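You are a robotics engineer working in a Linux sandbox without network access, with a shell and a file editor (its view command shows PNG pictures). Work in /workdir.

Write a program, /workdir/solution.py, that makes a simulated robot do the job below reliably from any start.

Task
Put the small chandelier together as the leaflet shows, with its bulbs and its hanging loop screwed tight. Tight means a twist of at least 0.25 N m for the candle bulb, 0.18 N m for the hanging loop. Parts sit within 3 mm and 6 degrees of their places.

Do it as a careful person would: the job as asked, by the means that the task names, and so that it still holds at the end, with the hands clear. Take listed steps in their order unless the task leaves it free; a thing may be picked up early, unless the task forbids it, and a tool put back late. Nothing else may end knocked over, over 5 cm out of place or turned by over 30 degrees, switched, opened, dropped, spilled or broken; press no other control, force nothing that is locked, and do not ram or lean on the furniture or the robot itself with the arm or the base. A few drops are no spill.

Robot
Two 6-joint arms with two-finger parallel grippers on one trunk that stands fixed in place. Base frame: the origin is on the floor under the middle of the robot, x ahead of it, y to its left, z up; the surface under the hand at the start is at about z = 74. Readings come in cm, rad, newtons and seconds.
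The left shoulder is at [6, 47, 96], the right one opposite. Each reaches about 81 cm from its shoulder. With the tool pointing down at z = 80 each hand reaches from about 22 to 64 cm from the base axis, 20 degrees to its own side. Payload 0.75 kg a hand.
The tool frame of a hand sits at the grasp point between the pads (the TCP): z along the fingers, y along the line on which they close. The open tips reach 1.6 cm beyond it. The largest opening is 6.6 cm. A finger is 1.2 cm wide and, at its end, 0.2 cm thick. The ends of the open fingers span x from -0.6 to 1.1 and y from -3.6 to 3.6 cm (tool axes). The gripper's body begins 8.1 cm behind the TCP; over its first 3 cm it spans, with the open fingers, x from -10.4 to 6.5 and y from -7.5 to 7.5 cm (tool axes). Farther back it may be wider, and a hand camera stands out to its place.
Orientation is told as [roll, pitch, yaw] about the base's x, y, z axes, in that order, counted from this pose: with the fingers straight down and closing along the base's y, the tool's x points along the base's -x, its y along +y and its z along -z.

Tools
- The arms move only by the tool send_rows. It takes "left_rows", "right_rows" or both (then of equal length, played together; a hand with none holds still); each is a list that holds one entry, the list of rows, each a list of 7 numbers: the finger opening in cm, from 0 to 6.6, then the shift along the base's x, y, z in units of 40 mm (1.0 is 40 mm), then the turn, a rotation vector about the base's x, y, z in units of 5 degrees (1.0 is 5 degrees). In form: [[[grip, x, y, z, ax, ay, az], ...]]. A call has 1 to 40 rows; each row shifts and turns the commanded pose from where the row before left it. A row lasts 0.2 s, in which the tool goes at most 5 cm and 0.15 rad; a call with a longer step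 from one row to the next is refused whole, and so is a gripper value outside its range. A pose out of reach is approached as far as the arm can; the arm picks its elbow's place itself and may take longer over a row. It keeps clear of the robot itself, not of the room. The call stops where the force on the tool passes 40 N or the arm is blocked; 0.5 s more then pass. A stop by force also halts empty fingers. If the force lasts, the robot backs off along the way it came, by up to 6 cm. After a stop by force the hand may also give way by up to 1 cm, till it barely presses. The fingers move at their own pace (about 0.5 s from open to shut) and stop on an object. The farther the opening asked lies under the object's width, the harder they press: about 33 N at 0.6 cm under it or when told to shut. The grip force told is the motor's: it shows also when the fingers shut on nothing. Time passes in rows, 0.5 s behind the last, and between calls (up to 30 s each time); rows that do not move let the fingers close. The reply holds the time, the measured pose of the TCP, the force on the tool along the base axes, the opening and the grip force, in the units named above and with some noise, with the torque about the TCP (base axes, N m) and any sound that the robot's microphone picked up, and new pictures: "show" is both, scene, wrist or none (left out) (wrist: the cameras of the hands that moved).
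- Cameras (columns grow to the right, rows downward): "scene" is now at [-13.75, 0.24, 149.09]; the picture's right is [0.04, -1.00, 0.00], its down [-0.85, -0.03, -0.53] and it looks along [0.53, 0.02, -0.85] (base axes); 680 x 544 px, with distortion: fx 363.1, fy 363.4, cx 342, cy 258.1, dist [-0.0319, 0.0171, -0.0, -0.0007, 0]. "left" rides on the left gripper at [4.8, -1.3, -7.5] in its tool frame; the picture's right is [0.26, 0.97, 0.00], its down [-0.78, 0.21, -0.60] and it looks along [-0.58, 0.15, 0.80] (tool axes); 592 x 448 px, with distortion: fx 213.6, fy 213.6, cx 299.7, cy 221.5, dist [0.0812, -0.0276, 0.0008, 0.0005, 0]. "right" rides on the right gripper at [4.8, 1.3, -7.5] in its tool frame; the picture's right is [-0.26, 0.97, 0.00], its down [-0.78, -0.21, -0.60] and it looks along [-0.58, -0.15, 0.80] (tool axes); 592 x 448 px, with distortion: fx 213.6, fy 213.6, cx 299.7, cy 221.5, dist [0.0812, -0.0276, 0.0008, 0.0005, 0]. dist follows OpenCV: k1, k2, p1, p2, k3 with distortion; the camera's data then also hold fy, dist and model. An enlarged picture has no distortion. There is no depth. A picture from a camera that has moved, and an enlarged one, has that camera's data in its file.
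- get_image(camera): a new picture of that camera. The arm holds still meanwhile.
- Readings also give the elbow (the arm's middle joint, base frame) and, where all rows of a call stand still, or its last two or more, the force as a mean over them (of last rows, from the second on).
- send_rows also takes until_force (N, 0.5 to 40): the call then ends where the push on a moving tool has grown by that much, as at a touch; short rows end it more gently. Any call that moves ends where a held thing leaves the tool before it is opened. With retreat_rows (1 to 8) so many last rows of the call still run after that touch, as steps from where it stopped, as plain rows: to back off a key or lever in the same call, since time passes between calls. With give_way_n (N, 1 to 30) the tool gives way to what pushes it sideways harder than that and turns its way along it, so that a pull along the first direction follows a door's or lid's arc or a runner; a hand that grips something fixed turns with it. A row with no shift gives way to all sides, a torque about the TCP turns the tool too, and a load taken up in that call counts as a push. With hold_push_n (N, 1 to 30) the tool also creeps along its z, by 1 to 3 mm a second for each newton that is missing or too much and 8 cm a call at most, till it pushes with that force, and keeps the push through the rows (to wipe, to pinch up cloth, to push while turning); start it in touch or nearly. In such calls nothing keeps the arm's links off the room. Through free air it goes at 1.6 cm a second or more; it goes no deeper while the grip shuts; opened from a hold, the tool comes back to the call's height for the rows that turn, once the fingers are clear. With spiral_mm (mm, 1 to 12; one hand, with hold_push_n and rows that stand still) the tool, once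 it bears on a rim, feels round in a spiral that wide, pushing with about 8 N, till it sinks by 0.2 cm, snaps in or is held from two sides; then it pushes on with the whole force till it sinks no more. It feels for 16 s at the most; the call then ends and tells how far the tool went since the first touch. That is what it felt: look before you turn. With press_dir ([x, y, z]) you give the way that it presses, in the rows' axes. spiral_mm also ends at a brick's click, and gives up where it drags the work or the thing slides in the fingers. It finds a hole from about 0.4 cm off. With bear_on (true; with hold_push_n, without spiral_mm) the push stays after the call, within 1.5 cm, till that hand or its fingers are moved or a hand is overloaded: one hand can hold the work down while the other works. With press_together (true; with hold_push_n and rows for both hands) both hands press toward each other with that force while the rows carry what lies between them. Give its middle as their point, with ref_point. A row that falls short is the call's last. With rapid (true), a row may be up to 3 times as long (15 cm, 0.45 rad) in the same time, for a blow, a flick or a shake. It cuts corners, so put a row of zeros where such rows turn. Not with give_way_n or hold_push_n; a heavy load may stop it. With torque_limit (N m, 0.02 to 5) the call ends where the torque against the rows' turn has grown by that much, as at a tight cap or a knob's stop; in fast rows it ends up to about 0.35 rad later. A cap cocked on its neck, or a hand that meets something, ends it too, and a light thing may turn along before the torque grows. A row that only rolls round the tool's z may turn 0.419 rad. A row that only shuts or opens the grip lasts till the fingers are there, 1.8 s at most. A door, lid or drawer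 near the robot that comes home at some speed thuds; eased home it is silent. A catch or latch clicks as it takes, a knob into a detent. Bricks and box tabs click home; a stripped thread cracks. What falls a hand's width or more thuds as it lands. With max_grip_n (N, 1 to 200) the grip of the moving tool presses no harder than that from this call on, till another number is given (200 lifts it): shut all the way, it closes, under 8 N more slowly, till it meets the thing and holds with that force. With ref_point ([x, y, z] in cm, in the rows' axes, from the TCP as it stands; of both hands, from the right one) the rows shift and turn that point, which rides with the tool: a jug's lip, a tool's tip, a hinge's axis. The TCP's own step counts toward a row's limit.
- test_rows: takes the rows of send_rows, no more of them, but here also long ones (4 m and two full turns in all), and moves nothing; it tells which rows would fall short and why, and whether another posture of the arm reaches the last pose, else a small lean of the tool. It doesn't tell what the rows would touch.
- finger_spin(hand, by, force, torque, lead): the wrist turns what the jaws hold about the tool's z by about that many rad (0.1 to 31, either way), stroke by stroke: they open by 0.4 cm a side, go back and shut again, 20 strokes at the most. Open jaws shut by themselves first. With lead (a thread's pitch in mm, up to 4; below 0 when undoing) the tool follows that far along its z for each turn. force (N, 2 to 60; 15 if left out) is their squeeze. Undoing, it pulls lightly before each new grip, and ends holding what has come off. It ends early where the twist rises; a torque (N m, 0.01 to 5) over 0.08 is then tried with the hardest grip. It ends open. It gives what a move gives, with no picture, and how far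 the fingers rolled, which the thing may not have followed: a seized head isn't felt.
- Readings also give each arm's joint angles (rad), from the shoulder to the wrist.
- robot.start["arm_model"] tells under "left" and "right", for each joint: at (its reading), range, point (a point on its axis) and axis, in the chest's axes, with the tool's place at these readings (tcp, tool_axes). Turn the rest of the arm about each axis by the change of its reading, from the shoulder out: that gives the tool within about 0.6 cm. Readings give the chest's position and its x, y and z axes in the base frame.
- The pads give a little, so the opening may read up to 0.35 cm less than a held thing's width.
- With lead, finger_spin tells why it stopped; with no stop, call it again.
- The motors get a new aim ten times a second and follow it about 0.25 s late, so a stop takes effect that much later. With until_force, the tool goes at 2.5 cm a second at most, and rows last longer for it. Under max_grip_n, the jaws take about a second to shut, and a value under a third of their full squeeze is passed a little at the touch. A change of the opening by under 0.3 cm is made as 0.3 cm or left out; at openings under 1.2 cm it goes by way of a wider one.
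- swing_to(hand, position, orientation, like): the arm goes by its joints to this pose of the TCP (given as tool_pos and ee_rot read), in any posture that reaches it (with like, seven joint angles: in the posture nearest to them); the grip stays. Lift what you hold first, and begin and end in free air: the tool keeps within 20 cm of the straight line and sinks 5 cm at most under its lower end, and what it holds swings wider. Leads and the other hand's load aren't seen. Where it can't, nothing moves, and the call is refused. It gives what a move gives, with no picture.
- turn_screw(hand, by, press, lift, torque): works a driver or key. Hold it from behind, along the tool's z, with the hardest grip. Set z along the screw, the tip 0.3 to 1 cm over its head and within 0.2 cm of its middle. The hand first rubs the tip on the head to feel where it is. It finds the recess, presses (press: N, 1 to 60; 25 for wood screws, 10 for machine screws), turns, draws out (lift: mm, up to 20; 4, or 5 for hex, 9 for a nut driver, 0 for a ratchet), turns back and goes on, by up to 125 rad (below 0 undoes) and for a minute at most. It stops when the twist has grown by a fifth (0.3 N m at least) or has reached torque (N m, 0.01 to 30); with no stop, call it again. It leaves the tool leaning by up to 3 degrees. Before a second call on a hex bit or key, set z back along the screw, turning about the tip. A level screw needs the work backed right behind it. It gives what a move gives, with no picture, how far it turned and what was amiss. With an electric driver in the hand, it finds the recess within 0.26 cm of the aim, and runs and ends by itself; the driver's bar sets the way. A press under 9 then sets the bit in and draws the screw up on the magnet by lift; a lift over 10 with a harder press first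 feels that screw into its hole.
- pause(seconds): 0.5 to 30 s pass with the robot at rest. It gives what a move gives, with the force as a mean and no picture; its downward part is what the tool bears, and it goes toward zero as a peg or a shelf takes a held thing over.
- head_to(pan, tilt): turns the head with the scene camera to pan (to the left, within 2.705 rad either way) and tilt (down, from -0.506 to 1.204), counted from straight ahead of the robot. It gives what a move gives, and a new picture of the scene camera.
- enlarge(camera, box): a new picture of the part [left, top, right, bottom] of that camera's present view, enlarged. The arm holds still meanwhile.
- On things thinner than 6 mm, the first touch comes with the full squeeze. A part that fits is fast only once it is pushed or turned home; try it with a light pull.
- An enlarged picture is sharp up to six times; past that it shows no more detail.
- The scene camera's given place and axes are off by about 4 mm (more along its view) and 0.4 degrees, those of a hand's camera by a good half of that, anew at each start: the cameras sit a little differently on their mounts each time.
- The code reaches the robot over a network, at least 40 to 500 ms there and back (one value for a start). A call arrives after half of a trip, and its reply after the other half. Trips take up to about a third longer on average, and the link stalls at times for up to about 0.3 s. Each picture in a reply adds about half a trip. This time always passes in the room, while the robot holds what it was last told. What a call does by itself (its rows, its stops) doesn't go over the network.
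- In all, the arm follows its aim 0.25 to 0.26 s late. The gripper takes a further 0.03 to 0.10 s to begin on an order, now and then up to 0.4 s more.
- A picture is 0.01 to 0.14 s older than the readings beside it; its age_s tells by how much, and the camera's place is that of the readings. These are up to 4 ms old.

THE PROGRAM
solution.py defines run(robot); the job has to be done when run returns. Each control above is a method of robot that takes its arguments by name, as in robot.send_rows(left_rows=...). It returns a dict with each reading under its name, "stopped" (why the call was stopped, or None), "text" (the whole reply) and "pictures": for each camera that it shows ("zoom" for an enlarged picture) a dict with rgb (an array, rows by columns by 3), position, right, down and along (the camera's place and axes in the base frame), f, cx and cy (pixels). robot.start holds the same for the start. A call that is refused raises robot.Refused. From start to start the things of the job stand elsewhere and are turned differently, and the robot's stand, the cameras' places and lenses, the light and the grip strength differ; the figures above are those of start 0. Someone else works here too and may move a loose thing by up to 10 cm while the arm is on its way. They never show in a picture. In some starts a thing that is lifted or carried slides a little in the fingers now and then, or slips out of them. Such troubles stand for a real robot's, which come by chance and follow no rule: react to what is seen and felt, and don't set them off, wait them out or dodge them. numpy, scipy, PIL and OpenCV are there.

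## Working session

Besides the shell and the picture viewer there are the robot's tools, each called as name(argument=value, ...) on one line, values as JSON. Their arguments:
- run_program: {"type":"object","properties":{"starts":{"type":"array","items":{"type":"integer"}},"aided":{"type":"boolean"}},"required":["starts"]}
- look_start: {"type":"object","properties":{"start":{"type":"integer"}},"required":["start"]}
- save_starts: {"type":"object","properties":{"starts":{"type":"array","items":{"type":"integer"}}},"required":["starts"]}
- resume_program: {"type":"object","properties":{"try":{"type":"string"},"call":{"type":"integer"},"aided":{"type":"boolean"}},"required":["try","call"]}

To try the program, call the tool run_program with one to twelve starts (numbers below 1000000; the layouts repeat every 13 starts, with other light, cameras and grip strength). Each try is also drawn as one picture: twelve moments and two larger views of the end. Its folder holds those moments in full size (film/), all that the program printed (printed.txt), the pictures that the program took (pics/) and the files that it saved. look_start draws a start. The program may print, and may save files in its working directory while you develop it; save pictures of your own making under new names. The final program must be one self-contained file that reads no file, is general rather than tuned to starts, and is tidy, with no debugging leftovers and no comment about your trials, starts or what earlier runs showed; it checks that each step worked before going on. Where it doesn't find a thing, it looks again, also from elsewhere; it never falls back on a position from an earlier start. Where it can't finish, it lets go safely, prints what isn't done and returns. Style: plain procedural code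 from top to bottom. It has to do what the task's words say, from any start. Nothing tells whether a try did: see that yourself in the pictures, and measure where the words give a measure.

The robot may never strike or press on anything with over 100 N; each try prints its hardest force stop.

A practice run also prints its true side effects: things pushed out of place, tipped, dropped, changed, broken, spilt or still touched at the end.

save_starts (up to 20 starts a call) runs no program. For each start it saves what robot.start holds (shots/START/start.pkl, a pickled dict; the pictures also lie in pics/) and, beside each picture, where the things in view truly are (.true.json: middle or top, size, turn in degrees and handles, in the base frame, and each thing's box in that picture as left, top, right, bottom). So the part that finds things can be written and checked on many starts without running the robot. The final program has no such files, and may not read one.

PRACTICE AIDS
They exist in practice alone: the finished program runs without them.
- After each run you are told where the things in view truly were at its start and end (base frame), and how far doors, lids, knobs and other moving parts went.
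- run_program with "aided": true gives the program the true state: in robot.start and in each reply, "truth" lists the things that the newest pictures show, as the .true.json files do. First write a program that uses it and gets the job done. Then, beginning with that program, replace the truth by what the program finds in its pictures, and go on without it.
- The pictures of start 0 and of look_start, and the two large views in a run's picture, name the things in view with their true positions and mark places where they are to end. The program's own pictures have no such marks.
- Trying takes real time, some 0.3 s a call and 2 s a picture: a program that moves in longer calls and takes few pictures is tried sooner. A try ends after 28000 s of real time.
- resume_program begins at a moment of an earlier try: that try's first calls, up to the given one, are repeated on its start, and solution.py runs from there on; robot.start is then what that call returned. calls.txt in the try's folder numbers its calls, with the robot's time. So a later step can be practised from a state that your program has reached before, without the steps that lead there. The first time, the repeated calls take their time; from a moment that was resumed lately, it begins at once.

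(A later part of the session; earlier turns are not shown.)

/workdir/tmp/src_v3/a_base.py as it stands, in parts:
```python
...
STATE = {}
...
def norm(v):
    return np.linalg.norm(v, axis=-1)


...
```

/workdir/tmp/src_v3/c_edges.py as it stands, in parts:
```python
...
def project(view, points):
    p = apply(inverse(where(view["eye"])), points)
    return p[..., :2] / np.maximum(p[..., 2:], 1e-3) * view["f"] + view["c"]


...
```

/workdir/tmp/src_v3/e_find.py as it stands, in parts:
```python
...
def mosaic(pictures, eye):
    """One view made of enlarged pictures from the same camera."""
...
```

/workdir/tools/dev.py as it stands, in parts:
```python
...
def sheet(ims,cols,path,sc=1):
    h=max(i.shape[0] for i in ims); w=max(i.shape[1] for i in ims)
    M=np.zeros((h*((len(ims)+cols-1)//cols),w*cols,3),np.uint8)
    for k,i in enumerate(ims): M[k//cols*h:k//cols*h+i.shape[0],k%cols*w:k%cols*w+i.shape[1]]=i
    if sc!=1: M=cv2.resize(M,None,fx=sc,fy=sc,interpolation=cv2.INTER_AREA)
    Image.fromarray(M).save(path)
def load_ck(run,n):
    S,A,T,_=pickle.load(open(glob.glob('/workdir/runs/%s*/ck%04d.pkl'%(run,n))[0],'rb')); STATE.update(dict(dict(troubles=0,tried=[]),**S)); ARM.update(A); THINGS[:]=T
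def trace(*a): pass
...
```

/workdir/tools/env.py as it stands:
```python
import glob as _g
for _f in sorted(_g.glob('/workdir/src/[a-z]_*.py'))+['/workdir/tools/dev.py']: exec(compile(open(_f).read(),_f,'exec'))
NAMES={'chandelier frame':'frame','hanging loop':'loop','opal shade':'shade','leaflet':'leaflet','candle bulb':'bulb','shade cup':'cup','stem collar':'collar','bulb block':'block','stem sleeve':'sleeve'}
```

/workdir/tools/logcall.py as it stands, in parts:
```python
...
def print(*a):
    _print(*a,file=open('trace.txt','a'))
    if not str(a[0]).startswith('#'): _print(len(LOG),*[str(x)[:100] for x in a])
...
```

```bash
cd /workdir && sed -n '/TEST DROP collar/,$p' runs/034_start109/trace.txt | cut -c1-170 | head -40; ls runs/034_start109/ | grep -v "^ck" | tr '\n' ' ' | cut -c1-1200; echo; sed -n '1,60p' runs/034_start112/trace.txt | grep -n -A25 "collar" | cut -c1-170 | head -50
```

```text
Trouble: TEST DROP collar from [54. -4. 91.]
#109 REFRESH
#112 refreshed ['collar']
#114 obs  [0.00 0.00 -0.01|-0.0 0.0 0.0] []
#116 obs  [0.03 0.04 0.03|0.2 0.1 0.1] []
#118 obs  [-0.07 0.15 -0.06|0.1 -0.0 0.1] []
#120 obs  [0.01 -0.09 -0.04|-0.2 -0.0 -0.1] []
#124 obs  [0.10 0.08 0.03|0.3 -0.2 0.1] []
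#126 obs  [0.05 0.15 -0.06|-0.1 0.2 0.0] []
#133 closely collar [ 43.02 -29.84  75.36] -0.87
#LOOK 128 14 collar [ 41.4 -30.7  76.4] 0.0 -> [ 43.  -29.8  75.4] -0.9 True
#133 CARRY collar right [ 43.02 -29.84  75.36] -> [ 48.   -37.    76.38] lean -120.00 0.00
#135 obs  [-0.06 -0.20 -0.10|-0.3 0.3 -0.2] co [0.35 0.89 -0.20|-2.4 0.0 -4.3] ['1/47']
#137 obs  [-0.09 -0.15 -0.05|-0.2 0.2 -0.1] co [-1.65 0.80 0.92|-4.1 0.0 -7.4] ['4/90']
Trouble: the collar or a thing near it is not where it was
#139 REFRESH
#142 refreshed ['collar']
#144 obs  [-0.04 0.04 0.04|-0.0 0.0 0.1] []
#146 obs  [0.01 0.08 0.04|0.0 0.1 0.1] []
#148 obs  [-0.08 0.11 -0.06|0.2 0.0 -0.1] []
#150 obs  [0.01 -0.06 -0.02|-0.1 -0.0 0.0] []
#154 obs  [0.07 -0.04 0.14|0.1 -0.2 -0.1] []
#156 obs  [0.01 0.11 -0.08|0.1 0.1 0.1] []
#158 obs  [-0.00 0.00 -0.01|0.1 -0.0 0.0] []
#160 obs  [-0.04 -0.08 0.00|-0.2 -0.0 -0.1] []
Trouble: found no way to get a collar to its place
#162 REFRESH
#165 refreshed ['collar']
#167 obs  [0.03 0.01 0.03|-0.0 0.0 0.2] []
#169 obs  [-0.02 0.06 0.03|0.0 0.1 0.1] []
#171 obs  [-0.13 0.11 -0.07|0.2 0.1 -0.1] []
#173 obs  [0.03 -0.05 -0.00|-0.2 0.0 0.0] []
#177 obs  [0.05 -0.00 0.15|0.1 -0.2 -0.0] []
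#179 obs  [0.00 0.13 -0.08|0.1 0.0 0.1] []
#181 obs  [0.00 0.01 0.00|0.0 -0.0 0.1] []
#183 obs  [-0.04 -0.05 0.01|-0.1 -0.0 -0.0] []
Trouble: found no way to get a collar to its place
#185 REFRESH
#188 refreshed ['collar']
#190 obs  [-0.00 0.01 0.02|0.0 0.0 0.1] []
calls.txt film film.png log.pkl pic0110.pkl pic0111.pkl pic0112.pkl pic0114.pkl pic0116.pkl pic0118.pkl pic0120.pkl pic0124.pkl pic0126.pkl pic0130.pkl pic0133.pkl pic0140.pkl pic0141.pkl pic0142.pkl pic0144.pkl pic0146.pkl pic0148.pkl pic0150.pkl pic0154.pkl pic0156.pkl pic0158.pkl pic0160.pkl pic0163.pkl pic0164.pkl pic0165.pkl pic0167.pkl pic0169.pkl pic0171.pkl pic0173.pkl pic0177.pkl pic0179.pkl pic0181.pkl pic0183.pkl pic0186.pkl pic0187.pkl pic0188.pkl pic0190.pkl pic0192.pkl pic0194.pkl pic0196.pkl pic0200.pkl pic0202.pkl pic0204.pkl pic0206.pkl pic0209.pkl pic0210.pkl pic0211.pkl pic0213.pkl pic0215.pkl pic0217.pkl pic0219.pkl pic0223.pkl pic0225.pkl pic0227.pkl pic0229.pkl pic0232.pkl pic0233.pkl pic0234.pkl pic0236.pkl pic0238.pkl pic0240.pkl pic0242.pkl pic0246.pkl pic0248.pkl pic0250.pkl pic0252.pkl pic0255.pkl pic0256.pkl pic0257.pkl pic0259.pkl pic0261.pkl pic0263.pkl pic0265.pkl pic0269.pkl pic0271.pkl pic0273.pkl pic0275.pkl pic0278.pkl pic0279.pkl pic0280.pkl pic0282.pkl pic0284.pkl pic0286.pkl pic0288.pkl pic0292.pkl pic0294.pkl pic0296.pkl pic0298.pkl pic0301.pkl pic0302.pkl pic0303.pkl pic0305.pkl pic0307.pkl pic0309.pkl pic0311.pkl pic0315.pkl pic0317.pkl pic0

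18:#108 CARRY collar right [ 47.87 -31.69  75.  ] -> [34.56  1.5  86.58] lean 20.00 0.00
19-#110 obs  [0.03 -0.02 0.04|-0.4 -0.0 -0.2] co [0.59 -0.21 -0.00|0.0 0.0 0.0] ['7/49']
20-#112 obs  [0.03 -0.02 0.01|-0.3 0.0 -0.2] co [0.51 -0.63 0.00|0.0 -0.0 0.0] ['24/124']
21:Trouble: the collar or a thing near it is not where it was
22-#114 REFRESH
23-#117 refreshed []
24:#122 closely collar [ 54.07 -34.    75.  ] 1.00
25:#LOOK 117 14 collar [ 53.3 -33.6  75. ] -1.0 -> [ 54.1 -34.   75. ] 1.0 True
26:#122 CARRY collar right [ 54.07 -34.    75.  ] -> [34.58  1.52 86.56] lean 32.00 0.00
27-#124 obs  [-0.01 -0.01 0.05|-0.2 0.1 0.0] co [0.00 -0.01 -0.00|0.0 0.0 0.0] ['57/58']
28:Trouble: TEST DROP collar from [36.  0. 93.]
29-#136 REFRESH
30-#139 refreshed []
31:#144 closely collar [39.08  0.01 80.48] -0.76
32:#LOOK 139 14 collar [38.5 -0.  81.1] -1.0 -> [39.1  0.  80.5] -0.8 None
33:#144 CARRY collar left [39.08  0.01 80.48] -> [28.71 20.71 76.38] lean 120.00 0.00
34-#146 obs  [-0.05 0.14 0.08|-0.0 0.1 0.0] co [-2.21 1.91 0.56|-8.2 14.1 -0.4] ['22/29']
35-#148 obs  [-0.05 0.11 0.07|-0.0 0.1 0.0] co [-0.00 0.01 -0.06|-0.5 3.4 -0.1] ['55/83']
36:Trouble: the collar or a thing near it is not where it was
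37-#151 REFRESH
38-#154 refreshed []
39:#154 CARRY collar right [40.26  0.01 78.96] -> [ 46.   -43.    76.38] lean -133.00 0.00
40-#156 obs  [-0.03 0.04 0.05|-0.1 -0.3 -0.1] co [0.05 -0.19 -0.06|0.3 0.1 -0.0] ['2/39']
41-#158 obs  [-0.07 0.05 0.03|-0.1 -0.2 -0.1] co [-0.49 0.47 0.84|6.6 7.4 3.7] ['76/89']
42:Trouble: the collar or a thing near it is not where it was
43-#160 REFRESH
44-#163 refreshed []
45:#163 CARRY collar left [43.36 -0.17 74.95] -> [30.71 24.71 76.38] lean 133.00 0.00
46-#165 obs  [-0.03 0.07 0.11|-0.1 -0.1 -0.0] co [-0.01 -0.03 0.02|1.4 0.3 0.0] ['58/60']
47-#167 obs  [0.02 0.07 0.12|-0.1 -0.0 -0.1] co [-0.00 0.04 0.02|-0.2 0.1 -2.2] ['100/107']
48-#176 obs  [0.10 0.05 0.02|-0.1 0.0 -0.1] co [-0.04 -0.08 0.08|-0.0 0.1 -0.9] ['113/125']
49-#184 obs  [0.16 -0.02 0.02|-0.2 0.1 -0.4] co [0.02 -0.57 0.10|-0.5 0.1 -0.0] ['113/135']
50:#184 CARRY collar left [29.5  24.35 76.36] -> [34.59  1.5  86.56] lean 64.00 0.00
51-#186 obs  [-0.10 0.19 -0.05|0.1 0.6 0.0] co [0.01 -0.03 -0.11|0.6 0.0 0.0] ['54/56']
52:#189 pinched collar 4.34
53:Trouble: TEST DROP collar from [27. 23. 78.]
54-#198 REFRESH
55-#201 refreshed []
56:#206 closely collar [25.   22.76 75.  ] -1.00
57:#LOOK 201 14 collar [25.5 23.1 75. ] 1.0 -> [25.  22.8 75. ] -1.0 True
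58:#206 CARRY collar left [25.   22.76 75.  ] -> [30.71 22.71 76.38] lean -140.00 0.00
59-#208 obs  [-0.02 0.01 0.07|-0.0 0.0 -0.0] co [0.09 0.02 -0.00|0.0 -0.0 0.0] ['47/49']
60-#215 obs  [-0.03 -0.04 0.14|-0.2 -0.2 -0.0] co [0.02 -0.01 -0.01|-0.3 0.3 0.1] ['111/119']
```

```bash
cd /workdir && cat >> tools/dev.py <<'E'
def kept(run,n):
    P=pickle.load(open('/workdir/runs/%s/pic%04d.pkl'%(run,n),'rb'))
    return {c:dict(p,rgb=cv2.imdecode(p['rgb'],-1)) for c,p in P.items()}
def kept_overview(run,n):
    load_ck(run,n); return mosaic([kept(run,n+k)['zoom'] for k in (1,2,3)],STATE['head'])
def crop(view,p,r=70,im=None,sc=3):
    u=project(view,np.array(p,float)).astype(int); im=np.pad(view['rgb'] if im is None else im,((r,r),(r,r),(0,0)))
    u=np.clip(u,0,view['size']-1)
    return cv2.resize(im[u[1]:u[1]+2*r,u[0]:u[0]+2*r],None,fx=sc,fy=sc,interpolation=cv2.INTER_CUBIC)
E
sed -i "s#glob.glob('/workdir/runs/%s\*/ck%04d.pkl'%(run,n))\[0\]#sorted(glob.glob('/workdir/runs/%s*/ck%04d.pkl'%(run,n)),key=len)[0]#" tools/dev.py
python - <<'E'
exec(open('tools/env.py').read())
ims=[]
v=kept_overview('034_start109',109); ims.append(crop(v,[56.4,-9.4,77.2]))
v=kept_overview('034_start107',551); ims.append(crop(v,[19,-12,75.6],100,sc=2.1)); ims.append(crop(v,[82,-3.5,75.6]))
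v=kept_overview('034_start112',136); ims.append(crop(v,[43.6,0,75]))
v=kept_overview('034_start112',114); ims.append(crop(v,[54,-34,75]))
ims.append(cv2.resize(kept('034_start109',126)['right']['rgb'],(420,318)))
sheet(ims,3,'tmp/m.png')
E
```

```text
(no output)
```

View /workdir/tmp/m.png

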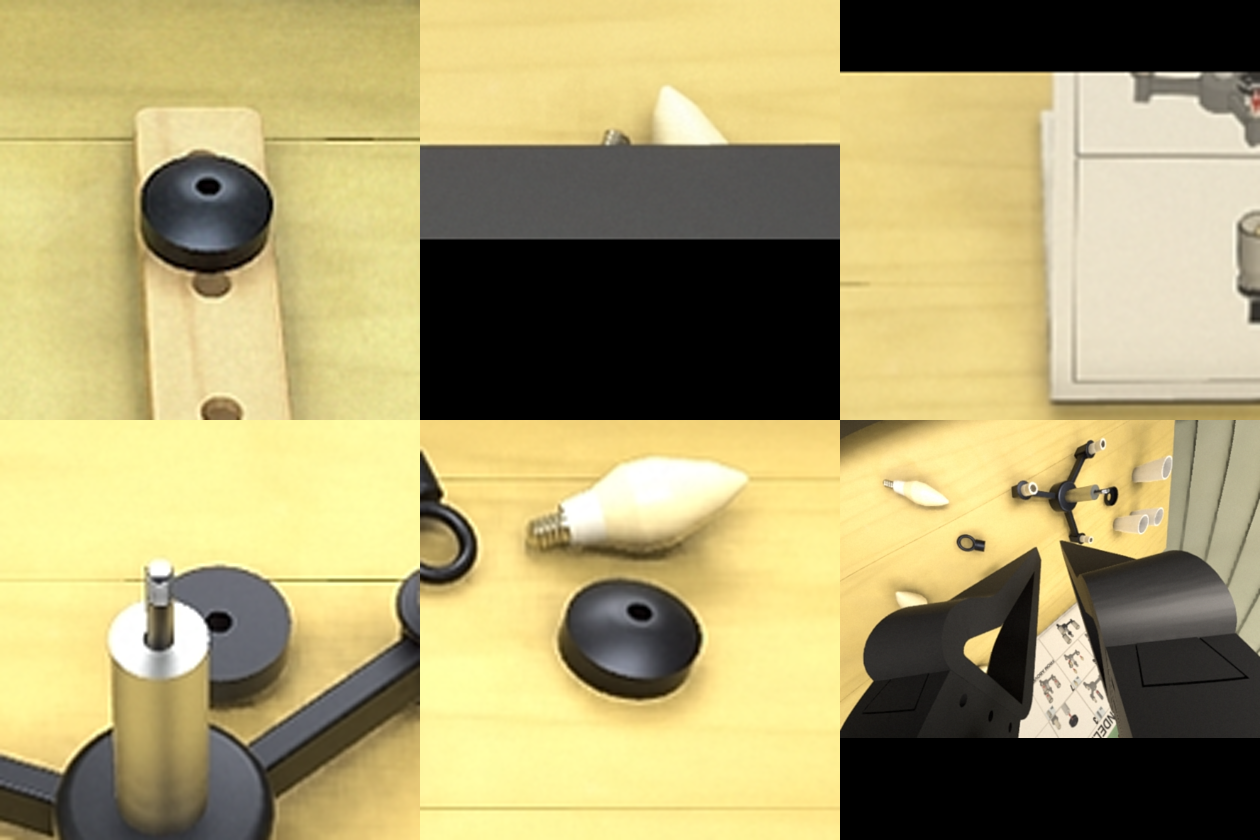

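```bash
cd /workdir && for p in "108 bulb.does.not.sit" "110 bulb.cannot" "112 shade.does.not" "0 cup.does.not"; do set -- $p; echo "== $1"; grep -B14 -A12 "Trouble: the $2" runs/034_start$1/trace.txt | cut -c1-175; done
```

```text
== 108
#515 obs  [0.09 -0.07 -0.07|-0.4 -0.3 -0.2] cu [0.03 0.08 -0.21|-0.1 0.0 -1.3] fr [0.01 0.00 -0.00|-0.0 0.1 0.1] ['156/173', '333/349']
#518 obs  [-0.01 0.00 0.05|-0.0 0.1 0.2] cu [-0.04 -0.10 0.28|0.2 0.5 0.3] fr [0.01 0.03 0.00|0.0 0.1 -0.1] ['171/175', '325/333']
#531   in 13 [-0.09  0.01 -0.35] -0.01
#537 down 5 [-0.08  0.    0.03] 0.01 0.51
#543 obs  [0.01 0.03 0.02|-0.0 -0.1 0.1] cu [-0.03 0.02 0.05|-0.0 -0.0 0.0] fr [-0.00 -0.00 0.00|0.0 0.1 0.0] ['105/109', '364/372']
#543 RESULT cup [-0.08  0.02  0.06] 0.14
#543 CARRY bulb right [ 46.93 -27.48  75.57] -> [42.42  7.79 81.55] lean -41.00 0.00
#547 obs  [-0.00 0.01 -0.01|-0.0 -0.0 -0.0] bu [-0.01 -0.02 -0.02|0.2 0.0 -0.1] ['61/62']
#554 obs  [-0.03 -0.03 0.03|0.2 0.1 -0.0] bu [-0.09 -0.05 0.02|-0.4 0.2 0.1] fr [-0.04 -0.03 0.00|0.0 0.1 0.1] ['160/169', '424/445']
#557 obs  [0.03 -0.02 0.04|0.1 0.0 -0.0] bu [-0.00 -0.00 -0.00|-0.0 0.1 -0.0] fr [-0.00 0.00 0.00|0.0 0.1 -0.0] ['158/169', '409/426']
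#596   in 39 [ 0.02  0.03 -0.29] 0.31
#597 down 1 [0.02 0.02 0.15] 0.00 0.38
#603 obs  [-0.02 -0.05 0.01|-0.1 -0.1 0.0] bu [0.00 0.41 -1.37|44.9 0.7 0.6] fr [0.01 -0.06 -0.01|-0.0 -0.1 0.0] ['26/76', '351/376']
#603 RESULT bulb [-0.04  0.49 -0.52] 44.96
Trouble: the bulb does not sit in its place
#605 REFRESH
#608 refreshed []
#608 CARRY bulb left [40.26  7.96 83.79] -> [42.47  7.79 81.52] lean -20.00 0.00
#610 obs  [-0.00 0.01 0.03|0.0 -0.1 0.0] bu [0.15 0.46 -0.25|-2.0 -4.2 0.0] ['35/71']
#612 obs  [-0.00 0.02 0.02|0.0 -0.1 0.1] bu [0.26 -0.05 1.22|2.0 -8.4 -0.6] ['64/66']
Trouble: the bulb or a thing near it is not where it was
#615 REFRESH
#618 lost bulb [41.96  8.44 86.59] 7 49
#618 refreshed []
#623 closely bulb [36.84 10.28 75.63] -0.01
#LOOK 618 14 bulb [36.8 10.3 75.6] -0.0 -> [36.8 10.3 75.6] -0.0 True
#623 CARRY bulb right [32.3  -4.28 75.58] -> [42.47  7.79 81.52] lean 55.00 0.00
== 110
#448 obs  [0.01 0.00 -0.13|-0.1 0.0 -0.0] cu [-0.02 -0.02 0.08|0.1 0.1 0.0] fr [0.00 -0.01 0.00|-0.0 -0.0 0.0] ['118/125', '309/343']
#448 RESULT cup [-0.05 -0.02  0.08] 0.13
#448 CARRY cup left [72.47 25.32 74.81] -> [24.05  3.36 78.59] lean 41.00 0.00
#450 obs  [0.02 0.00 -0.05|0.0 -0.0 0.0] cu [0.04 -0.02 -0.00|-0.0 0.0 -0.0] ['67/67']
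#457 obs  [-0.03 0.01 0.08|-0.0 -0.3 0.1] cu [0.08 -0.03 0.13|-0.6 -0.2 0.1] fr [-0.08 0.04 0.01|-0.1 0.2 -0.1] ['158/167', '272/287']
#460 obs  [-0.01 0.05 0.03|-0.0 -0.2 -0.0] cu [-0.00 -0.00 0.00|-0.2 0.3 0.0] fr [0.00 0.02 0.00|0.0 0.2 0.0] ['158/165', '258/272']
#470   in 10 [ 0.03 -0.1  -0.28] 0.04
#475 down 4 [0.   0.07 0.13] 0.01 0.45
#481 obs  [0.12 -0.01 -0.16|-0.5 -0.4 -0.2] cu [-0.13 0.04 -0.10|-0.1 0.2 0.0] fr [0.02 0.03 0.00|-0.0 0.1 0.4] ['107/113', '287/303']
#481 RESULT cup [-0.13  0.07 -0.1 ] 0.24
#481 CARRY bulb left [42.96 19.76 75.56] -> [41.26 14.1  81.48] lean -75.00 0.00
#483 obs  [0.09 -0.09 -0.00|-0.1 0.1 0.1] bu [-0.03 -0.13 -0.09|-0.3 -0.0 0.1] ['56/62']
#490 obs  [0.00 0.00 0.20|-0.3 0.1 0.2] bu [-0.38 0.23 0.20|3.2 6.2 0.0] fr [-0.04 -0.05 0.01|0.0 0.1 0.0] ['74/187', '303/328']
#490 obs  [0.01 0.04 0.16|-0.1 0.1 0.1] bu [0.06 0.02 0.06|0.4 -0.2 2.1] fr [-0.03 -0.02 0.00|-0.0 0.0 -0.0] ['167/180', '308/329']
Trouble: the bulb cannot be lined up with its place
#494 REFRESH
#497 refreshed []
#500 obs  [0.05 -0.04 0.00|-0.1 -0.1 0.3] bu [0.03 0.03 0.06|0.3 0.0 0.0] ['93/107']
#508 obs  [0.04 -0.01 -0.06|-0.0 -0.1 0.2] bu [-0.02 0.06 -0.07|-0.6 0.0 0.2] ['117/117']
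#508 CARRY bulb right [ 26.12 -13.78  75.58] -> [41.99 -6.33 81.52] lean -32.00 0.00
#512 obs  [-0.04 0.07 -0.12|0.1 -0.6 -0.0] bu [0.05 0.11 0.16|-0.5 0.0 0.1] ['62/66']
#522 obs  [0.07 0.02 0.10|0.0 -0.2 0.1] bu [-0.10 -0.02 0.02|-0.0 0.8 0.0] fr [0.00 -0.04 0.01|-0.0 0.1 -0.1] ['107/115', '195/200']
#525 obs  [0.03 0.04 0.07|0.0 0.2 -0.1] bu [-0.03 0.00 -0.00|0.0 0.5 -0.0] fr [0.01 -0.00 0.01|-0.0 0.1 -0.1] ['101/111', '201/211']
#539   in 14 [ 0.09  0.   -0.29] 0.14
#544 down 5 [ 0.07  0.1  -0.16] 0.00 0.47
#550 obs  [0.03 -0.05 -0.11|-0.3 0.1 0.0] bu [0.05 -0.07 -0.16|0.1 0.2 -0.0] fr [-0.04 0.00 0.01|-0.0 0.0 -0.2] ['97/114', '211/226']
#550 RESULT bulb [ 0.07  0.04 -0.17] 0.24
== 112
#1004 obs  [0.03 0.05 0.08|0.2 0.3 -0.1] sh [0.03 -0.03 -0.01|-0.2 -0.1 0.0] fr [0.00 0.02 0.00|-0.0 0.1 -0.0] ['308/338', '37/47']
#1011   in 7 [-0.11 -0.11 -0.33] 0.00
#1021 down 10 [-0.04  0.09  0.02] 0.01 0.39
#1027 obs  [0.03 0.08 0.08|0.2 -0.2 -0.2] sh [0.05 0.00 -0.02|-0.1 -0.1 -0.0] fr [0.01 0.00 0.00|-0.0 -0.1 0.1] ['316/332', '62/74']
#1027 RESULT shade [ 0.02  0.03 -0.  ] 0.20
#1027 CARRY shade left [67.84 39.63 78.91] -> [38.68 12.34 79.  ] lean 20.00 0.00
#1030 obs  [0.03 -0.04 -0.01|0.1 0.0 0.0] sh [-0.11 -0.04 0.00|-0.0 0.0 -0.0] ['110/110']
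#1035 settled 4 [-0.    0.01  0.24]
#1045 obs  [0.03 0.11 0.12|0.1 -0.1 0.1] sh [0.04 -0.02 0.06|-0.2 -0.6 3.0] fr [-0.10 -0.07 0.00|-0.0 -0.2 0.0] ['277/305', '59/63']
#1049 obs  [-0.01 0.05 0.08|-0.0 -0.2 0.1] sh [-0.01 0.01 -0.04|0.1 0.0 -1.0] fr [0.02 0.09 0.00|0.1 -0.1 -0.1] ['245/251', '145/154']
#1057   in 8 [-0.05 -0.08 -0.29] 0.25
#1075 down 17 [-0.01 -0.    0.92] 0.01 0.21
#1081 obs  [0.16 0.09 0.14|-0.1 -0.2 0.2] sh [0.01 0.19 -0.19|13.1 1.0 -0.0] fr [0.01 -0.16 0.00|-0.0 0.0 -0.2] ['356/367', '172/187']
#1081 RESULT shade [-0.    0.38  0.67] 13.12
Trouble: the shade does not sit in its place
#1083 REFRESH
#1086 refreshed []
#1086 CARRY shade left [39.55 11.98 84.46] -> [38.8  12.26 78.99] lean -20.00 0.00
#1088 obs  [-0.09 -0.05 -0.00|-0.1 0.1 0.1] sh [0.03 0.15 0.03|0.3 0.1 -0.0] ['147/149']
#1090 obs  [-0.07 -0.03 0.01|-0.0 0.1 0.1] sh [-0.03 0.00 0.03|-0.0 0.1 0.8] ['420/425']
#1098 obs  [-0.01 -0.08 0.11|-0.2 -0.0 0.1] sh [0.07 -0.41 0.04|-2.9 -0.4 -0.0] fr [-0.00 0.01 0.00|-0.0 -0.3 0.3] ['355/399', '44/48']
#1102 obs  [-0.01 -0.09 0.17|0.1 -0.0 0.4] sh [-0.00 0.03 0.00|0.2 0.0 0.0] fr [-0.07 0.05 0.01|0.1 -0.1 -0.2] ['341/378', '131/143']
#1112   in 10 [-0.08 -0.09 -0.28] 0.01
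#1122 down 10 [ 0.02 -0.23 -0.12] 0.01 0.41
#1128 obs  [0.01 -0.09 0.09|-0.1 -0.2 0.2] sh [-0.03 -0.01 -0.06|0.0 0.1 0.0] fr [0.02 -0.03 0.01|-0.0 0.0 0.1] ['375/387', '127/138']
#1128 RESULT shade [-0.05 -0.12 -0.07] 0.10
#1130 REFRESH
== 0
#381   in 17 [-0.24 -0.03 -0.26] 0.29
#382   in 18 [-0.06 -0.08 -0.28] 0.17
#383   in 19 [ 0.15  0.14 -0.19] 0.00
#384   in 20 [ 0.02 -0.05 -0.27] 0.00
#385   in 21 [-0.1   0.06 -0.27] 0.04
#386   in 22 [-0.1   0.07 -0.27] 0.12
#387   in 23 [-0.1   0.07 -0.27] 0.28
#388   in 24 [-0.1   0.07 -0.27] 0.44
#389   in 25 [-0.09  0.03 -0.28] 0.59
#390   in 26 [-0.09  0.03 -0.29] 0.70
#391 down 0 [-0.49  0.75  2.17] 0.04 1.97
#397 DOUBT bulb [ 58.78 -14.16  75.59] {'found': 8, 'sighted': 39}
#397 obs  [-0.01 0.03 0.08|0.1 -0.0 -0.0] cu [0.24 -0.97 -3.58|-4.7 -10.4 0.9] fr [0.00 0.01 0.02|0.0 0.1 -0.0] ['14/112', '317/342']
#397 RESULT cup [-0.02 -0.56 -1.43] 11.42
Trouble: the cup does not sit in its place
#399 REFRESH
#402 lost bulb [ 58.78 -14.16  75.59] 16 45
#402 lost cup [39.58 -7.04 77.99] 7 29
#402 refreshed []
#407 closely cup [ 60.11 -14.47  74.82] 1.00
#LOOK 402 13 cup [ 60.2 -14.6  74.8] 1.0 -> [ 60.1 -14.5  74.8] 1.0 True
#412 closely bulb [56.92 22.2  75.64] -0.01
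#LOOK 407 14 bulb [57.  22.2 75.6] -0.0 -> [56.9 22.2 75.6] -0.0 True
#412 CARRY cup right [ 60.11 -14.47  74.82] -> [40.16 -7.01 78.56] lean 20.00 0.00
#414 obs  [0.25 0.07 0.09|0.2 0.1 -0.2] cu [0.06 0.02 -0.00|0.0 -0.0 0.0] ['74/74']
#425 obs  [0.02 0.04 0.06|0.1 -0.2 -0.1] cu [0.04 0.09 0.14|0.1 -0.3 0.1] fr [-0.02 0.04 0.02|-0.1 0.3 -0.1] ['100/117', '273/301']
#428 obs  [0.03 -0.02 0.03|-0.0 -0.2 -0.2] cu [0.02 0.01 0.02|1.1 -0.4 0.4] fr [0.00 -0.01 0.01|-0.1 0.2 0.1] ['97/109', '246/277']
```

```bash
cd /workdir && grep -B16 -A36 "Trouble: the bulb does not sit" runs/034_start113/trace.txt | cut -c1-175
```

```text
#629   in 9 [-0.04 -0.02 -0.43] -0.02
#634 down 4 [-0.01 -0.07  0.13] 0.00 0.44
#640 obs  [0.02 -0.05 -0.07|0.1 -0.0 -0.1] cu [-0.03 -0.01 0.09|-0.0 -0.0 0.0] fr [-0.03 0.01 0.02|0.0 0.0 0.1] ['112/118', '435/463']
#640 RESULT cup [-0.01 -0.05  0.08] 0.09
#640 CARRY bulb right [ 50.63 -24.54  75.57] -> [ 34.68 -20.68  74.47] lean 75.00 0.00
#644 obs  [0.04 0.02 0.04|0.0 -0.2 -0.1] bu [-0.01 0.01 -0.02|0.6 -0.0 -0.2] ['62/68']
#654 obs  [0.08 -0.07 -0.14|0.4 0.5 -0.3] bu [0.01 0.01 0.04|-0.0 0.6 -0.0] ['129/146']
#662 obs  [-0.01 -0.04 0.02|-0.0 -0.0 0.1] bu [-0.01 0.03 -0.05|-0.0 0.0 0.0] ['154/156']
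#662 CARRY bulb left [ 31.93 -18.24  75.56] -> [39.72 12.82 81.57] lean 32.00 0.00
#666 obs  [0.09 -0.11 -0.02|-0.2 -0.2 0.1] bu [0.04 0.03 0.15|-0.1 0.0 0.0] ['57/68']
#674 obs  [0.13 -0.04 0.11|-0.1 -0.2 0.2] bu [-0.19 -0.07 -0.14|-0.7 1.4 -0.0] fr [-0.03 -0.11 0.02|0.2 -0.0 0.0] ['58/64', '255/263']
#677 obs  [-0.02 0.06 0.07|-0.2 -0.3 -0.2] bu [-0.86 -0.42 0.14|-5.3 10.5 -0.0] fr [-0.14 0.05 0.01|0.2 0.1 0.0] ['80/86', '239/250']
#682   in 5 [ 1.58  2.09 -1.6 ] 0.04
#689 down 7 [ 2.3   3.07 -6.78] 0.74 0.68
#695 obs  [0.15 0.03 0.05|-0.1 -0.1 0.0] bu [0.71 0.19 -4.08|2.2 -18.8 -0.1] fr [0.29 0.12 0.02|0.0 -0.1 0.2] ['44/123', '242/256']
#695 RESULT bulb [ 1.59  1.56 -4.12] 18.87
Trouble: the bulb does not sit in its place
#697 REFRESH
#700 refreshed []
#700 CARRY bulb left [38.51 13.87 81.17] -> [39.71 12.79 81.52] lean 20.00 0.00
#702 obs  [0.25 0.00 -0.11|0.1 -0.7 0.2] bu [-0.13 -0.41 0.10|5.6 -1.7 -0.0] ['14/31']
#704 obs  [0.23 0.01 -0.13|0.2 -0.6 0.2] bu [-0.06 -0.32 -0.28|-5.2 0.8 1.9] ['60/98']
Trouble: the bulb or a thing near it is not where it was
#706 REFRESH
#709 refreshed []
#709 CARRY bulb left [39.2  11.79 81.13] -> [39.73 12.79 81.52] lean -0.00 0.00
#711 obs  [0.01 0.10 0.11|-0.1 0.1 0.1] bu [0.19 -0.08 0.00|1.4 4.1 0.0] ['26/47']
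#713 obs  [0.01 0.09 0.11|-0.1 0.1 0.1] bu [-0.62 0.39 1.50|-1.7 -1.6 -1.4] ['68/108']
Trouble: the bulb or a thing near it is not where it was
#715 REFRESH
#718 refreshed []
#718 CARRY bulb left [39.51 11.8  80.73] -> [39.73 12.79 81.52] lean 41.00 0.00
#720 obs  [0.02 -0.03 0.05|-0.0 -0.0 -0.1] bu [0.08 -0.29 -0.04|4.8 1.6 0.0] ['28/51']
#722 obs  [0.02 -0.03 0.05|-0.0 -0.0 -0.1] bu [0.11 0.06 -0.07|0.4 -1.1 -0.2] ['70/112']
#726 pinched bulb 3.59
#730 obs  [-0.10 0.13 -0.27|0.0 0.5 -0.5] bu [-0.66 -0.03 1.72|12.6 -2.2 0.1] fr [-0.10 0.08 0.01|0.2 -0.0 1.5] ['39/76', '287/309']
#730 obs  [-0.07 0.16 -0.16|0.2 0.2 -0.4] bu [-0.06 -0.06 0.21|-0.2 -0.3 -0.2] fr [0.02 0.03 0.01|0.0 -0.0 -0.1] ['40/82', '289/310']
Trouble: the bulb cannot be lined up with its place
#735 REFRESH
#738 refreshed []
#743 closely bulb [35.7  20.15 75.64] -0.01
#LOOK 738 14 bulb [35.7 20.2 75.6] 0.3 -> [35.7 20.1 75.6] -0.0 True
#743 CARRY bulb left [35.7  20.15 75.64] -> [39.3  12.78 81.52] lean -48.00 0.00
#745 obs  [-0.06 0.07 0.01|-0.0 -0.3 -0.2] bu [0.00 0.04 0.04|0.3 0.0 0.0] ['61/63']
#752 obs  [0.06 0.03 -0.08|0.2 0.2 0.2] bu [-0.11 -0.05 0.01|-0.5 0.6 0.0] fr [0.08 -0.02 0.03|0.2 -0.1 0.2] ['164/176', '322/360']
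#755 obs  [0.05 -0.01 -0.03|-0.1 0.1 -0.1] bu [0.04 -0.00 -0.00|-0.0 -0.2 0.1] fr [-0.02 0.02 0.03|0.2 -0.0 0.1] ['164/178', '303/352']
#765   in 10 [ 0.09 -0.02 -0.31] 0.10
#769 down 4 [ 0.05  0.   -0.07] 0.01 0.38
#775 obs  [0.05 -0.04 0.02|0.1 -0.0 0.1] bu [0.03 -0.03 -0.09|-0.2 -0.1 -0.0] fr [0.00 0.05 0.02|0.0 -0.0 0.1] ['135/156', '299/326']
#775 RESULT bulb [ 0.05 -0.09 -0.12] 0.23
#777 obs  [-0.05 0.03 0.04|0.0 -0.1 -0.0] fr [-0.00 -0.01 0.00|0.0 0.0 -0.4] bu [-0.00 0.06 -0.11|-0.4 -0.2 0.0] ['81/95', '45/47']
#779 obs  [-0.04 -0.05 0.00|-0.2 -0.0 -0.1] fr [0.01 -0.04 0.01|-0.0 0.0 0.4] bu [0.00 -0.04 0.08|0.8 0.1 -0.0] ['268/299', '102/116']
#788 obs  [0.04 -0.07 0.02|0.2 -0.2 -0.0] fr [0.01 -0.03 0.01|0.2 -0.0 0.1] bu [-0.01 -0.04 0.02|0.2 -0.0 -0.0] ['307/332', '134/147']
```

```bash
cd /workdir && cat > tmp/tr.py <<'E'
exec(open('tools/env.py').read())
import re
run,name,a,b=sys.argv[1],sys.argv[2],int(sys.argv[3]),int(sys.argv[4]); hand=sys.argv[5]
INV={v:k for k,v in NAMES.items()}
L=pickle.load(open('runs/%s/log.pkl'%run,'rb'))
T={int(l.split()[0][1:]):l.strip()[:70] for l in open('runs/%s/trace.txt'%run) if re.match(r'#\d+ ',l)}
for i in range(a,b+1):
    e=L[i-1]; t=e[2].get('truth') or []; t=t['things'] if isinstance(t,dict) else t
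    if hand+'_tool_pos' not in e[2]: continue
    p=np.array(e[2][hand+'_tool_pos']); c=[x for x in t if x['name']==INV[name]]; f=[x for x in t if 'frame' in x['name']]
    x=min(c,key=lambda x:norm(np.array(x['centre'])-p)) if c else None
    print(i,p,'F',np.array(e[2][hand+'_ft_force']).round(0),'w',e[2][hand+'_grip_width'],x and (x['centre'],x['tilt'],x['foot_top_z'][0]),f and (f[0]['centre'][:2],f[0]['yaw']),T.get(i,'')[5:])
E
python tmp/tr.py 034_start108 bulb 550 603 right; echo; python tmp/tr.py 034_start0 cup 356 397 right
```

```text
550 [ 47.23 -27.31  75.73] F [-11.  -5.   6.] w 3.15 ([46.5, -27.4, 75.6], 74, 72.7) ([45.7, 20.9], -64.0) 
551 [ 47.22 -27.35  78.39] F [ 9.  3. -6.] w 3.15 ([46.5, -27.5, 78.2], 74, 75.3) ([45.7, 20.9], -64.0) 
552 [42.42  7.56 89.11] F [-3. -4.  2.] w 3.15 ([42.3, 7.5, 87.7], 1, 83.7) ([45.7, 20.9], -64.0) 
555 [42.47  7.78 87.93] F [-5. -6.  2.] w 3.15 ([42.4, 7.7, 86.5], 0, 82.5) ([45.7, 20.9], -64.0) 
558 [42.52  7.92 87.81] F [2. 2. 2.] w 3.15 ([42.4, 7.9, 86.4], 0, 82.4) ([45.7, 20.9], -64.0) 
559 [42.43  8.02 87.73] F [-4. -4.  2.] w 3.15 ([42.3, 7.9, 86.3], 0, 82.3) ([45.7, 20.9], -64.0) 
560 [42.24  7.88 87.47] F [ 2.  2. -4.] w 3.15 ([42.1, 7.8, 86.1], 1, 82.0) ([45.7, 20.9], -64.0) 
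561 [42.57  8.16 88.14] F [-10. -10.   2.] w 3.15 ([42.5, 8.1, 86.7], 1, 82.7) ([45.7, 20.9], -64.0) 
562 [42.67  7.97 88.06] F [11. 12. -4.] w 3.15 ([42.5, 7.9, 86.6], 1, 82.6) ([45.7, 20.9], -64.0) 
563 [42.49  7.88 87.74] F [12. 13. -4.] w 3.15 ([42.4, 7.8, 86.3], 0, 82.3) ([45.7, 20.9], -64.0) 
564 [42.45  7.91 87.66] F [14. 14. -5.] w 3.15 ([42.3, 7.9, 86.2], 1, 82.2) ([45.7, 20.9], -64.0) 
565 [42.31  7.96 87.57] F [ 8.  9. -6.] w 3.15 ([42.2, 7.9, 86.1], 0, 82.1) ([45.7, 20.9], -64.0) 
566 [42.65  8.   87.99] F [-9. -9.  1.] w 3.15 ([42.6, 8.0, 86.6], 1, 82.6) ([45.7, 20.9], -64.0) 
567 [42.61  7.92 87.86] F [ 5.  5. -4.] w 3.15 ([42.5, 7.9, 86.4], 0, 82.4) ([45.7, 20.9], -64.0) 
568 [42.5   7.95 87.88] F [ 4.  5. -2.] w 3.15 ([42.4, 7.9, 86.5], 0, 82.5) ([45.7, 20.9], -64.0) 
569 [42.53  8.   87.92] F [11. 10. -2.] w 3.15 ([42.4, 7.9, 86.5], 0, 82.5) ([45.7, 20.9], -64.0) 
570 [42.46  7.9  87.57] F [10. 11. -2.] w 3.15 ([42.3, 7.8, 86.2], 0, 82.2) ([45.7, 20.9], -64.0) 
571 [42.46  8.05 87.86] F [ -8. -10.   0.] w 3.15 ([42.4, 8.0, 86.4], 1, 82.4) ([45.7, 20.9], -64.0) 
572 [42.41  7.99 87.69] F [10. 12. -3.] w 3.15 ([42.3, 7.9, 86.3], 0, 82.3) ([45.7, 20.9], -64.0) 
573 [42.41  7.99 87.69] F [ 9. 10. -4.] w 3.15 ([42.3, 7.9, 86.3], 0, 82.3) ([45.7, 20.9], -64.0) 
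574 [42.24  7.86 87.6 ] F [ 4.  4. -4.] w 3.15 ([42.1, 7.8, 86.2], 0, 82.2) ([45.7, 20.9], -64.0) 
575 [42.56  7.87 87.66] F [-6. -6.  1.] w 3.15 ([42.4, 7.8, 86.3], 0, 82.3) ([45.7, 20.9], -64.0) 
576 [42.71  8.05 88.18] F [-10. -11.   1.] w 3.15 ([42.6, 8.0, 86.8], 1, 82.8) ([45.7, 20.9], -64.0) 
577 [42.43  7.87 87.72] F [12. 14. -3.] w 3.15 ([42.3, 7.8, 86.3], 0, 82.3) ([45.7, 20.9], -64.0) 
578 [42.51  7.92 87.71] F [10. 10. -4.] w 3.15 ([42.4, 7.9, 86.3], 1, 82.3) ([45.7, 20.9], -64.0) 
579 [42.45  8.   87.73] F [10. 12. -4.] w 3.15 ([42.3, 7.9, 86.3], 0, 82.3) ([45.7, 20.9], -64.0) 
580 [42.39  7.95 87.76] F [13. 14. -4.] w 3.15 ([42.3, 7.9, 86.4], 0, 82.3) ([45.7, 20.9], -64.0) 
581 [42.35  7.98 87.75] F [-2. -3.  0.] w 3.15 ([42.2, 7.9, 86.3], 0, 82.3) ([45.7, 20.9], -64.0) 
582 [42.63  7.91 87.95] F [-10. -10.   0.] w 3.15 ([42.5, 7.8, 86.6], 0, 82.5) ([45.7, 20.9], -64.0) 
583 [42.55  7.86 87.91] F [3. 2. 2.] w 3.15 ([42.4, 7.8, 86.5], 0, 82.5) ([45.7, 20.9], -64.0) 
584 [42.51  7.92 87.9 ] F [2. 2. 2.] w 3.15 ([42.4, 7.8, 86.5], 0, 82.5) ([45.7, 20.9], -64.0) 
585 [42.51  7.88 87.73] F [-5. -6.  2.] w 3.15 ([42.4, 7.8, 86.3], 0, 82.3) ([45.7, 20.9], -64.0) 
586 [42.4   7.94 87.77] F [ 4.  4. -1.] w 3.15 ([42.3, 7.9, 86.4], 0, 82.3) ([45.7, 20.9], -64.0) 
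587 [42.19  8.06 87.43] F [4. 3. 2.] w 3.15 ([42.1, 8.0, 86.0], 0, 82.0) ([45.7, 20.9], -64.0) 
588 [42.69  8.08 87.99] F [-11. -12.   0.] w 3.15 ([42.6, 8.1, 86.6], 1, 82.5) ([45.7, 20.9], -64.0) 
589 [42.6   7.93 87.48] F [13. 12. -4.] w 3.15 ([42.5, 7.8, 86.1], 0, 82.1) ([45.7, 20.9], -64.0) 
590 [42.5   7.97 87.47] F [ 7.  7. -4.] w 3.15 ([42.4, 7.9, 86.1], 0, 82.0) ([45.7, 20.9], -64.0) 
591 [42.42  7.95 87.44] F [14. 13. -4.] w 3.15 ([42.3, 7.9, 86.0], 0, 82.0) ([45.7, 20.9], -64.0) 
592 [42.37  7.94 87.2 ] F [3. 2. 4.] w 3.15 ([42.3, 7.9, 85.8], 0, 81.8) ([45.7, 20.9], -64.0) 
593 [42.63  8.16 87.75] F [-11. -11.   2.] w 3.15 ([42.5, 8.1, 86.4], 1, 82.3) ([45.7, 20.9], -64.0) 
594 [42.44  7.95 87.55] F [12. 13. -3.] w 3.15 ([42.3, 7.9, 86.1], 0, 82.1) ([45.7, 20.9], -64.0) 
595 [42.46  7.94 87.3 ] F [14. 14. -4.] w 3.15 ([42.3, 7.9, 85.9], 0, 81.9) ([45.7, 20.9], -64.0) 
596 [42.42  7.92 87.11] F [2. 2. 1.] w 3.15 ([42.3, 7.8, 85.7], 0, 81.7) ([45.7, 20.9], -64.0)   in 39 [ 0.02  0.03 -0.29] 0.31
597 [42.41  7.92 87.07] F [2. 2. 3.] w 3.15 ([42.3, 7.8, 85.7], 0, 81.7) ([45.7, 20.9], -64.0) down 1 [0.02 0.02 0.15] 0.00 0.38
598 [42.6   8.08 87.76] F [-7. -8.  0.] w 3.15 ([42.5, 8.0, 86.3], 0, 82.3) ([45.7, 20.9], -64.0) 
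599 [42.6   8.08 87.76] F [-4. -6.  1.] w 4.64 ([40.2, 1.8, 78.2], 166, 73.8) ([45.7, 20.9], -64.0) 
600 [42.9   8.28 89.  ] F [ 6.  4. -5.] w 4.64 ([36.6, 10.4, 75.7], 91, 73.4) ([45.7, 20.9], -64.0) 
601 [42.97  8.45 94.32] F [ 3.  4. -5.] w 4.64 ([36.6, 10.4, 75.7], 91, 73.4) ([45.7, 20.9], -64.0) 

356 [ 23.2  -18.66  76.  ] F [-3. -4.  4.] w 6.58 ([23.1, -18.1, 74.8], 0, 74.0) ([38.4, 6.4], -45.0) 
357 [ 23.22 -18.63  75.99] F [-2. -1.  7.] w 5.36 ([23.1, -18.1, 74.9], 0, 74.0) ([38.4, 6.4], -45.0) 
358 [ 23.2  -18.52  78.73] F [ 0.  2. -7.] w 5.36 ([23.2, -18.0, 77.6], 1, 76.7) ([38.4, 6.4], -45.0) 
359 [39.27 -7.46 85.82] F [-8. -9. -1.] w 5.36 ([39.3, -7.2, 84.6], 1, 83.7) ([38.4, 6.4], -45.0) 
362 [39.26 -7.38 84.68] F [0. 2. 2.] w 5.36 ([39.3, -7.1, 83.5], 0, 82.6) ([38.4, 6.4], -45.0) 
365 [39.05 -7.35 84.45] F [-9. -9.  0.] w 5.36 ([39.1, -7.0, 83.2], 1, 82.3) ([38.4, 6.4], -45.0) 
366 [39.07 -7.33 84.43] F [-7. -7.  2.] w 5.36 ([39.1, -7.0, 83.2], 1, 82.3) ([38.4, 6.4], -45.0) 
367 [39.09 -7.31 84.2 ] F [-8. -8.  1.] w 5.36 ([39.1, -7.0, 83.0], 1, 82.1) ([38.4, 6.4], -45.0) 
368 [39.29 -7.24 84.15] F [-1.  0.  3.] w 5.36 ([39.3, -7.0, 82.9], 1, 82.1) ([38.4, 6.4], -45.0) 
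369 [39.28 -7.33 84.06] F [4. 3. 5.] w 5.36 ([39.3, -7.0, 82.9], 1, 82.0) ([38.4, 6.4], -45.0) 
370 [39.28 -7.33 84.06] F [4. 3. 7.] w 5.36 ([39.3, -7.0, 82.9], 1, 82.0) ([38.4, 6.4], -45.0) 
371 [39.28 -7.34 84.06] F [6. 8. 9.] w 5.36 ([39.3, -7.0, 82.9], 1, 82.0) ([38.4, 6.4], -45.0) 
372 [39.28 -7.34 84.05] F [ 6.  5. 12.] w 5.36 ([39.3, -7.0, 82.9], 1, 82.0) ([38.4, 6.4], -45.0) 
373 [39.27 -7.34 84.05] F [1. 0. 8.] w 5.36 ([39.3, -7.0, 82.9], 0, 82.0) ([38.4, 6.4], -45.0) 
374 [39.26 -7.34 84.06] F [-0. -2.  8.] w 5.36 ([39.3, -7.0, 82.9], 1, 82.0) ([38.4, 6.4], -45.0) 
375 [39.25 -7.33 84.04] F [-3. -3.  7.] w 5.36 ([39.3, -7.0, 82.9], 0, 82.0) ([38.4, 6.4], -45.0) 
376 [39.25 -7.33 84.04] F [-6. -7.  9.] w 5.36 ([39.3, -7.0, 82.9], 0, 82.0) ([38.4, 6.4], -45.0) 
377 [39.25 -7.33 84.04] F [-2. -3. 10.] w 5.36 ([39.3, -7.0, 82.9], 0, 82.0) ([38.4, 6.4], -45.0)   in 13 [ 0.05  0.11 -0.27] 0.62
378 [39.29 -7.28 84.05] F [ -8. -12.  11.] w 5.36 ([39.3, -6.9, 82.9], 0, 82.0) ([38.4, 6.4], -45.0)   in 14 [ 0.01  0.15 -0.27] 0.59
379 [39.28 -7.23 84.04] F [ 4.  1. 14.] w 5.36 ([39.3, -6.9, 82.9], 0, 82.0) ([38.4, 6.4], -45.0)   in 15 [-0.04  0.16 -0.28] 0.63
380 [39.04 -7.06 84.07] F [11. 10. -1.] w 5.36 ([39.1, -6.7, 82.9], 1, 82.0) ([38.4, 6.4], -45.0)   in 16 [-0.28 -0.04 -0.26] 0.18
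381 [39.05 -7.09 84.06] F [ 9. 11. -1.] w 5.36 ([39.1, -6.8, 82.9], 0, 82.0) ([38.4, 6.4], -45.0)   in 17 [-0.24 -0.03 -0.26] 0.29
382 [39.03 -7.27 84.03] F [10. 12.  0.] w 5.36 ([39.1, -7.0, 82.9], 0, 82.0) ([38.4, 6.4], -45.0)   in 18 [-0.06 -0.08 -0.28] 0.17
383 [39.31 -7.42 84.13] F [ -8. -10.   0.] w 5.36 ([39.4, -7.1, 83.0], 0, 82.1) ([38.4, 6.4], -45.0)   in 19 [ 0.15  0.14 -0.19] 0.00
384 [39.1  -7.34 84.05] F [ -9. -10.  -0.] w 5.36 ([39.1, -7.0, 82.9], 0, 82.0) ([38.4, 6.4], -45.0)   in 20 [ 0.02 -0.05 -0.27] 0.00
385 [39.17 -7.2  84.05] F [1. 1. 4.] w 5.36 ([39.2, -6.9, 82.9], 0, 82.0) ([38.4, 6.4], -45.0)   in 21 [-0.1   0.06 -0.27] 0.04
386 [39.18 -7.2  84.05] F [ 6.  5. 11.] w 5.36 ([39.2, -6.9, 82.9], 0, 82.0) ([38.4, 6.4], -45.0)   in 22 [-0.1   0.07 -0.27] 0.12
387 [39.18 -7.2  84.05] F [2. 2. 9.] w 5.36 ([39.2, -6.9, 82.9], 0, 82.0) ([38.4, 6.4], -45.0)   in 23 [-0.1   0.07 -0.27] 0.28
388 [39.18 -7.2  84.05] F [2. 2. 9.] w 5.36 ([39.2, -6.9, 82.9], 0, 82.0) ([38.4, 6.4], -45.0)   in 24 [-0.1   0.07 -0.27] 0.44
389 [39.15 -7.22 84.04] F [-4. -5.  8.] w 5.36 ([39.2, -6.9, 82.9], 0, 82.0) ([38.4, 6.4], -45.0)   in 25 [-0.09  0.03 -0.28] 0.59
390 [39.14 -7.22 84.03] F [-3. -5.  9.] w 5.33 ([39.2, -6.9, 82.9], 0, 82.0) ([38.4, 6.4], -45.0)   in 26 [-0.09  0.03 -0.29] 0.70
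391 [39.74 -6.73 83.05] F [-1. -0. 23.] w 5.25 ([39.6, -6.4, 82.8], 1, 81.9) ([38.4, 6.4], -45.0) down 0 [-0.49  0.75  2.17] 0.04 1.97
392 [39.74 -6.69 83.06] F [ 2.  2. -2.] w 5.23 ([39.6, -6.4, 82.8], 2, 81.9) ([38.4, 6.4], -45.0) 
393 [39.74 -6.69 83.06] F [ 1.  1. -2.] w 6.6 ([56.9, -2.8, 76.8], 76, 73.0) ([38.4, 6.4], -45.0) 
394 [39.88 -6.5  84.4 ] F [ 4.  6. -4.] w 6.6 ([59.5, -14.7, 75.2], 6, 73.9) ([38.4, 6.4], -45.0) 
395 [39.86 -6.68 89.38] F [ 0.  0. -4.] w 6.6 ([59.3, -14.5, 74.8], 0, 74.0) ([38.4, 6.4], -45.0) 
```

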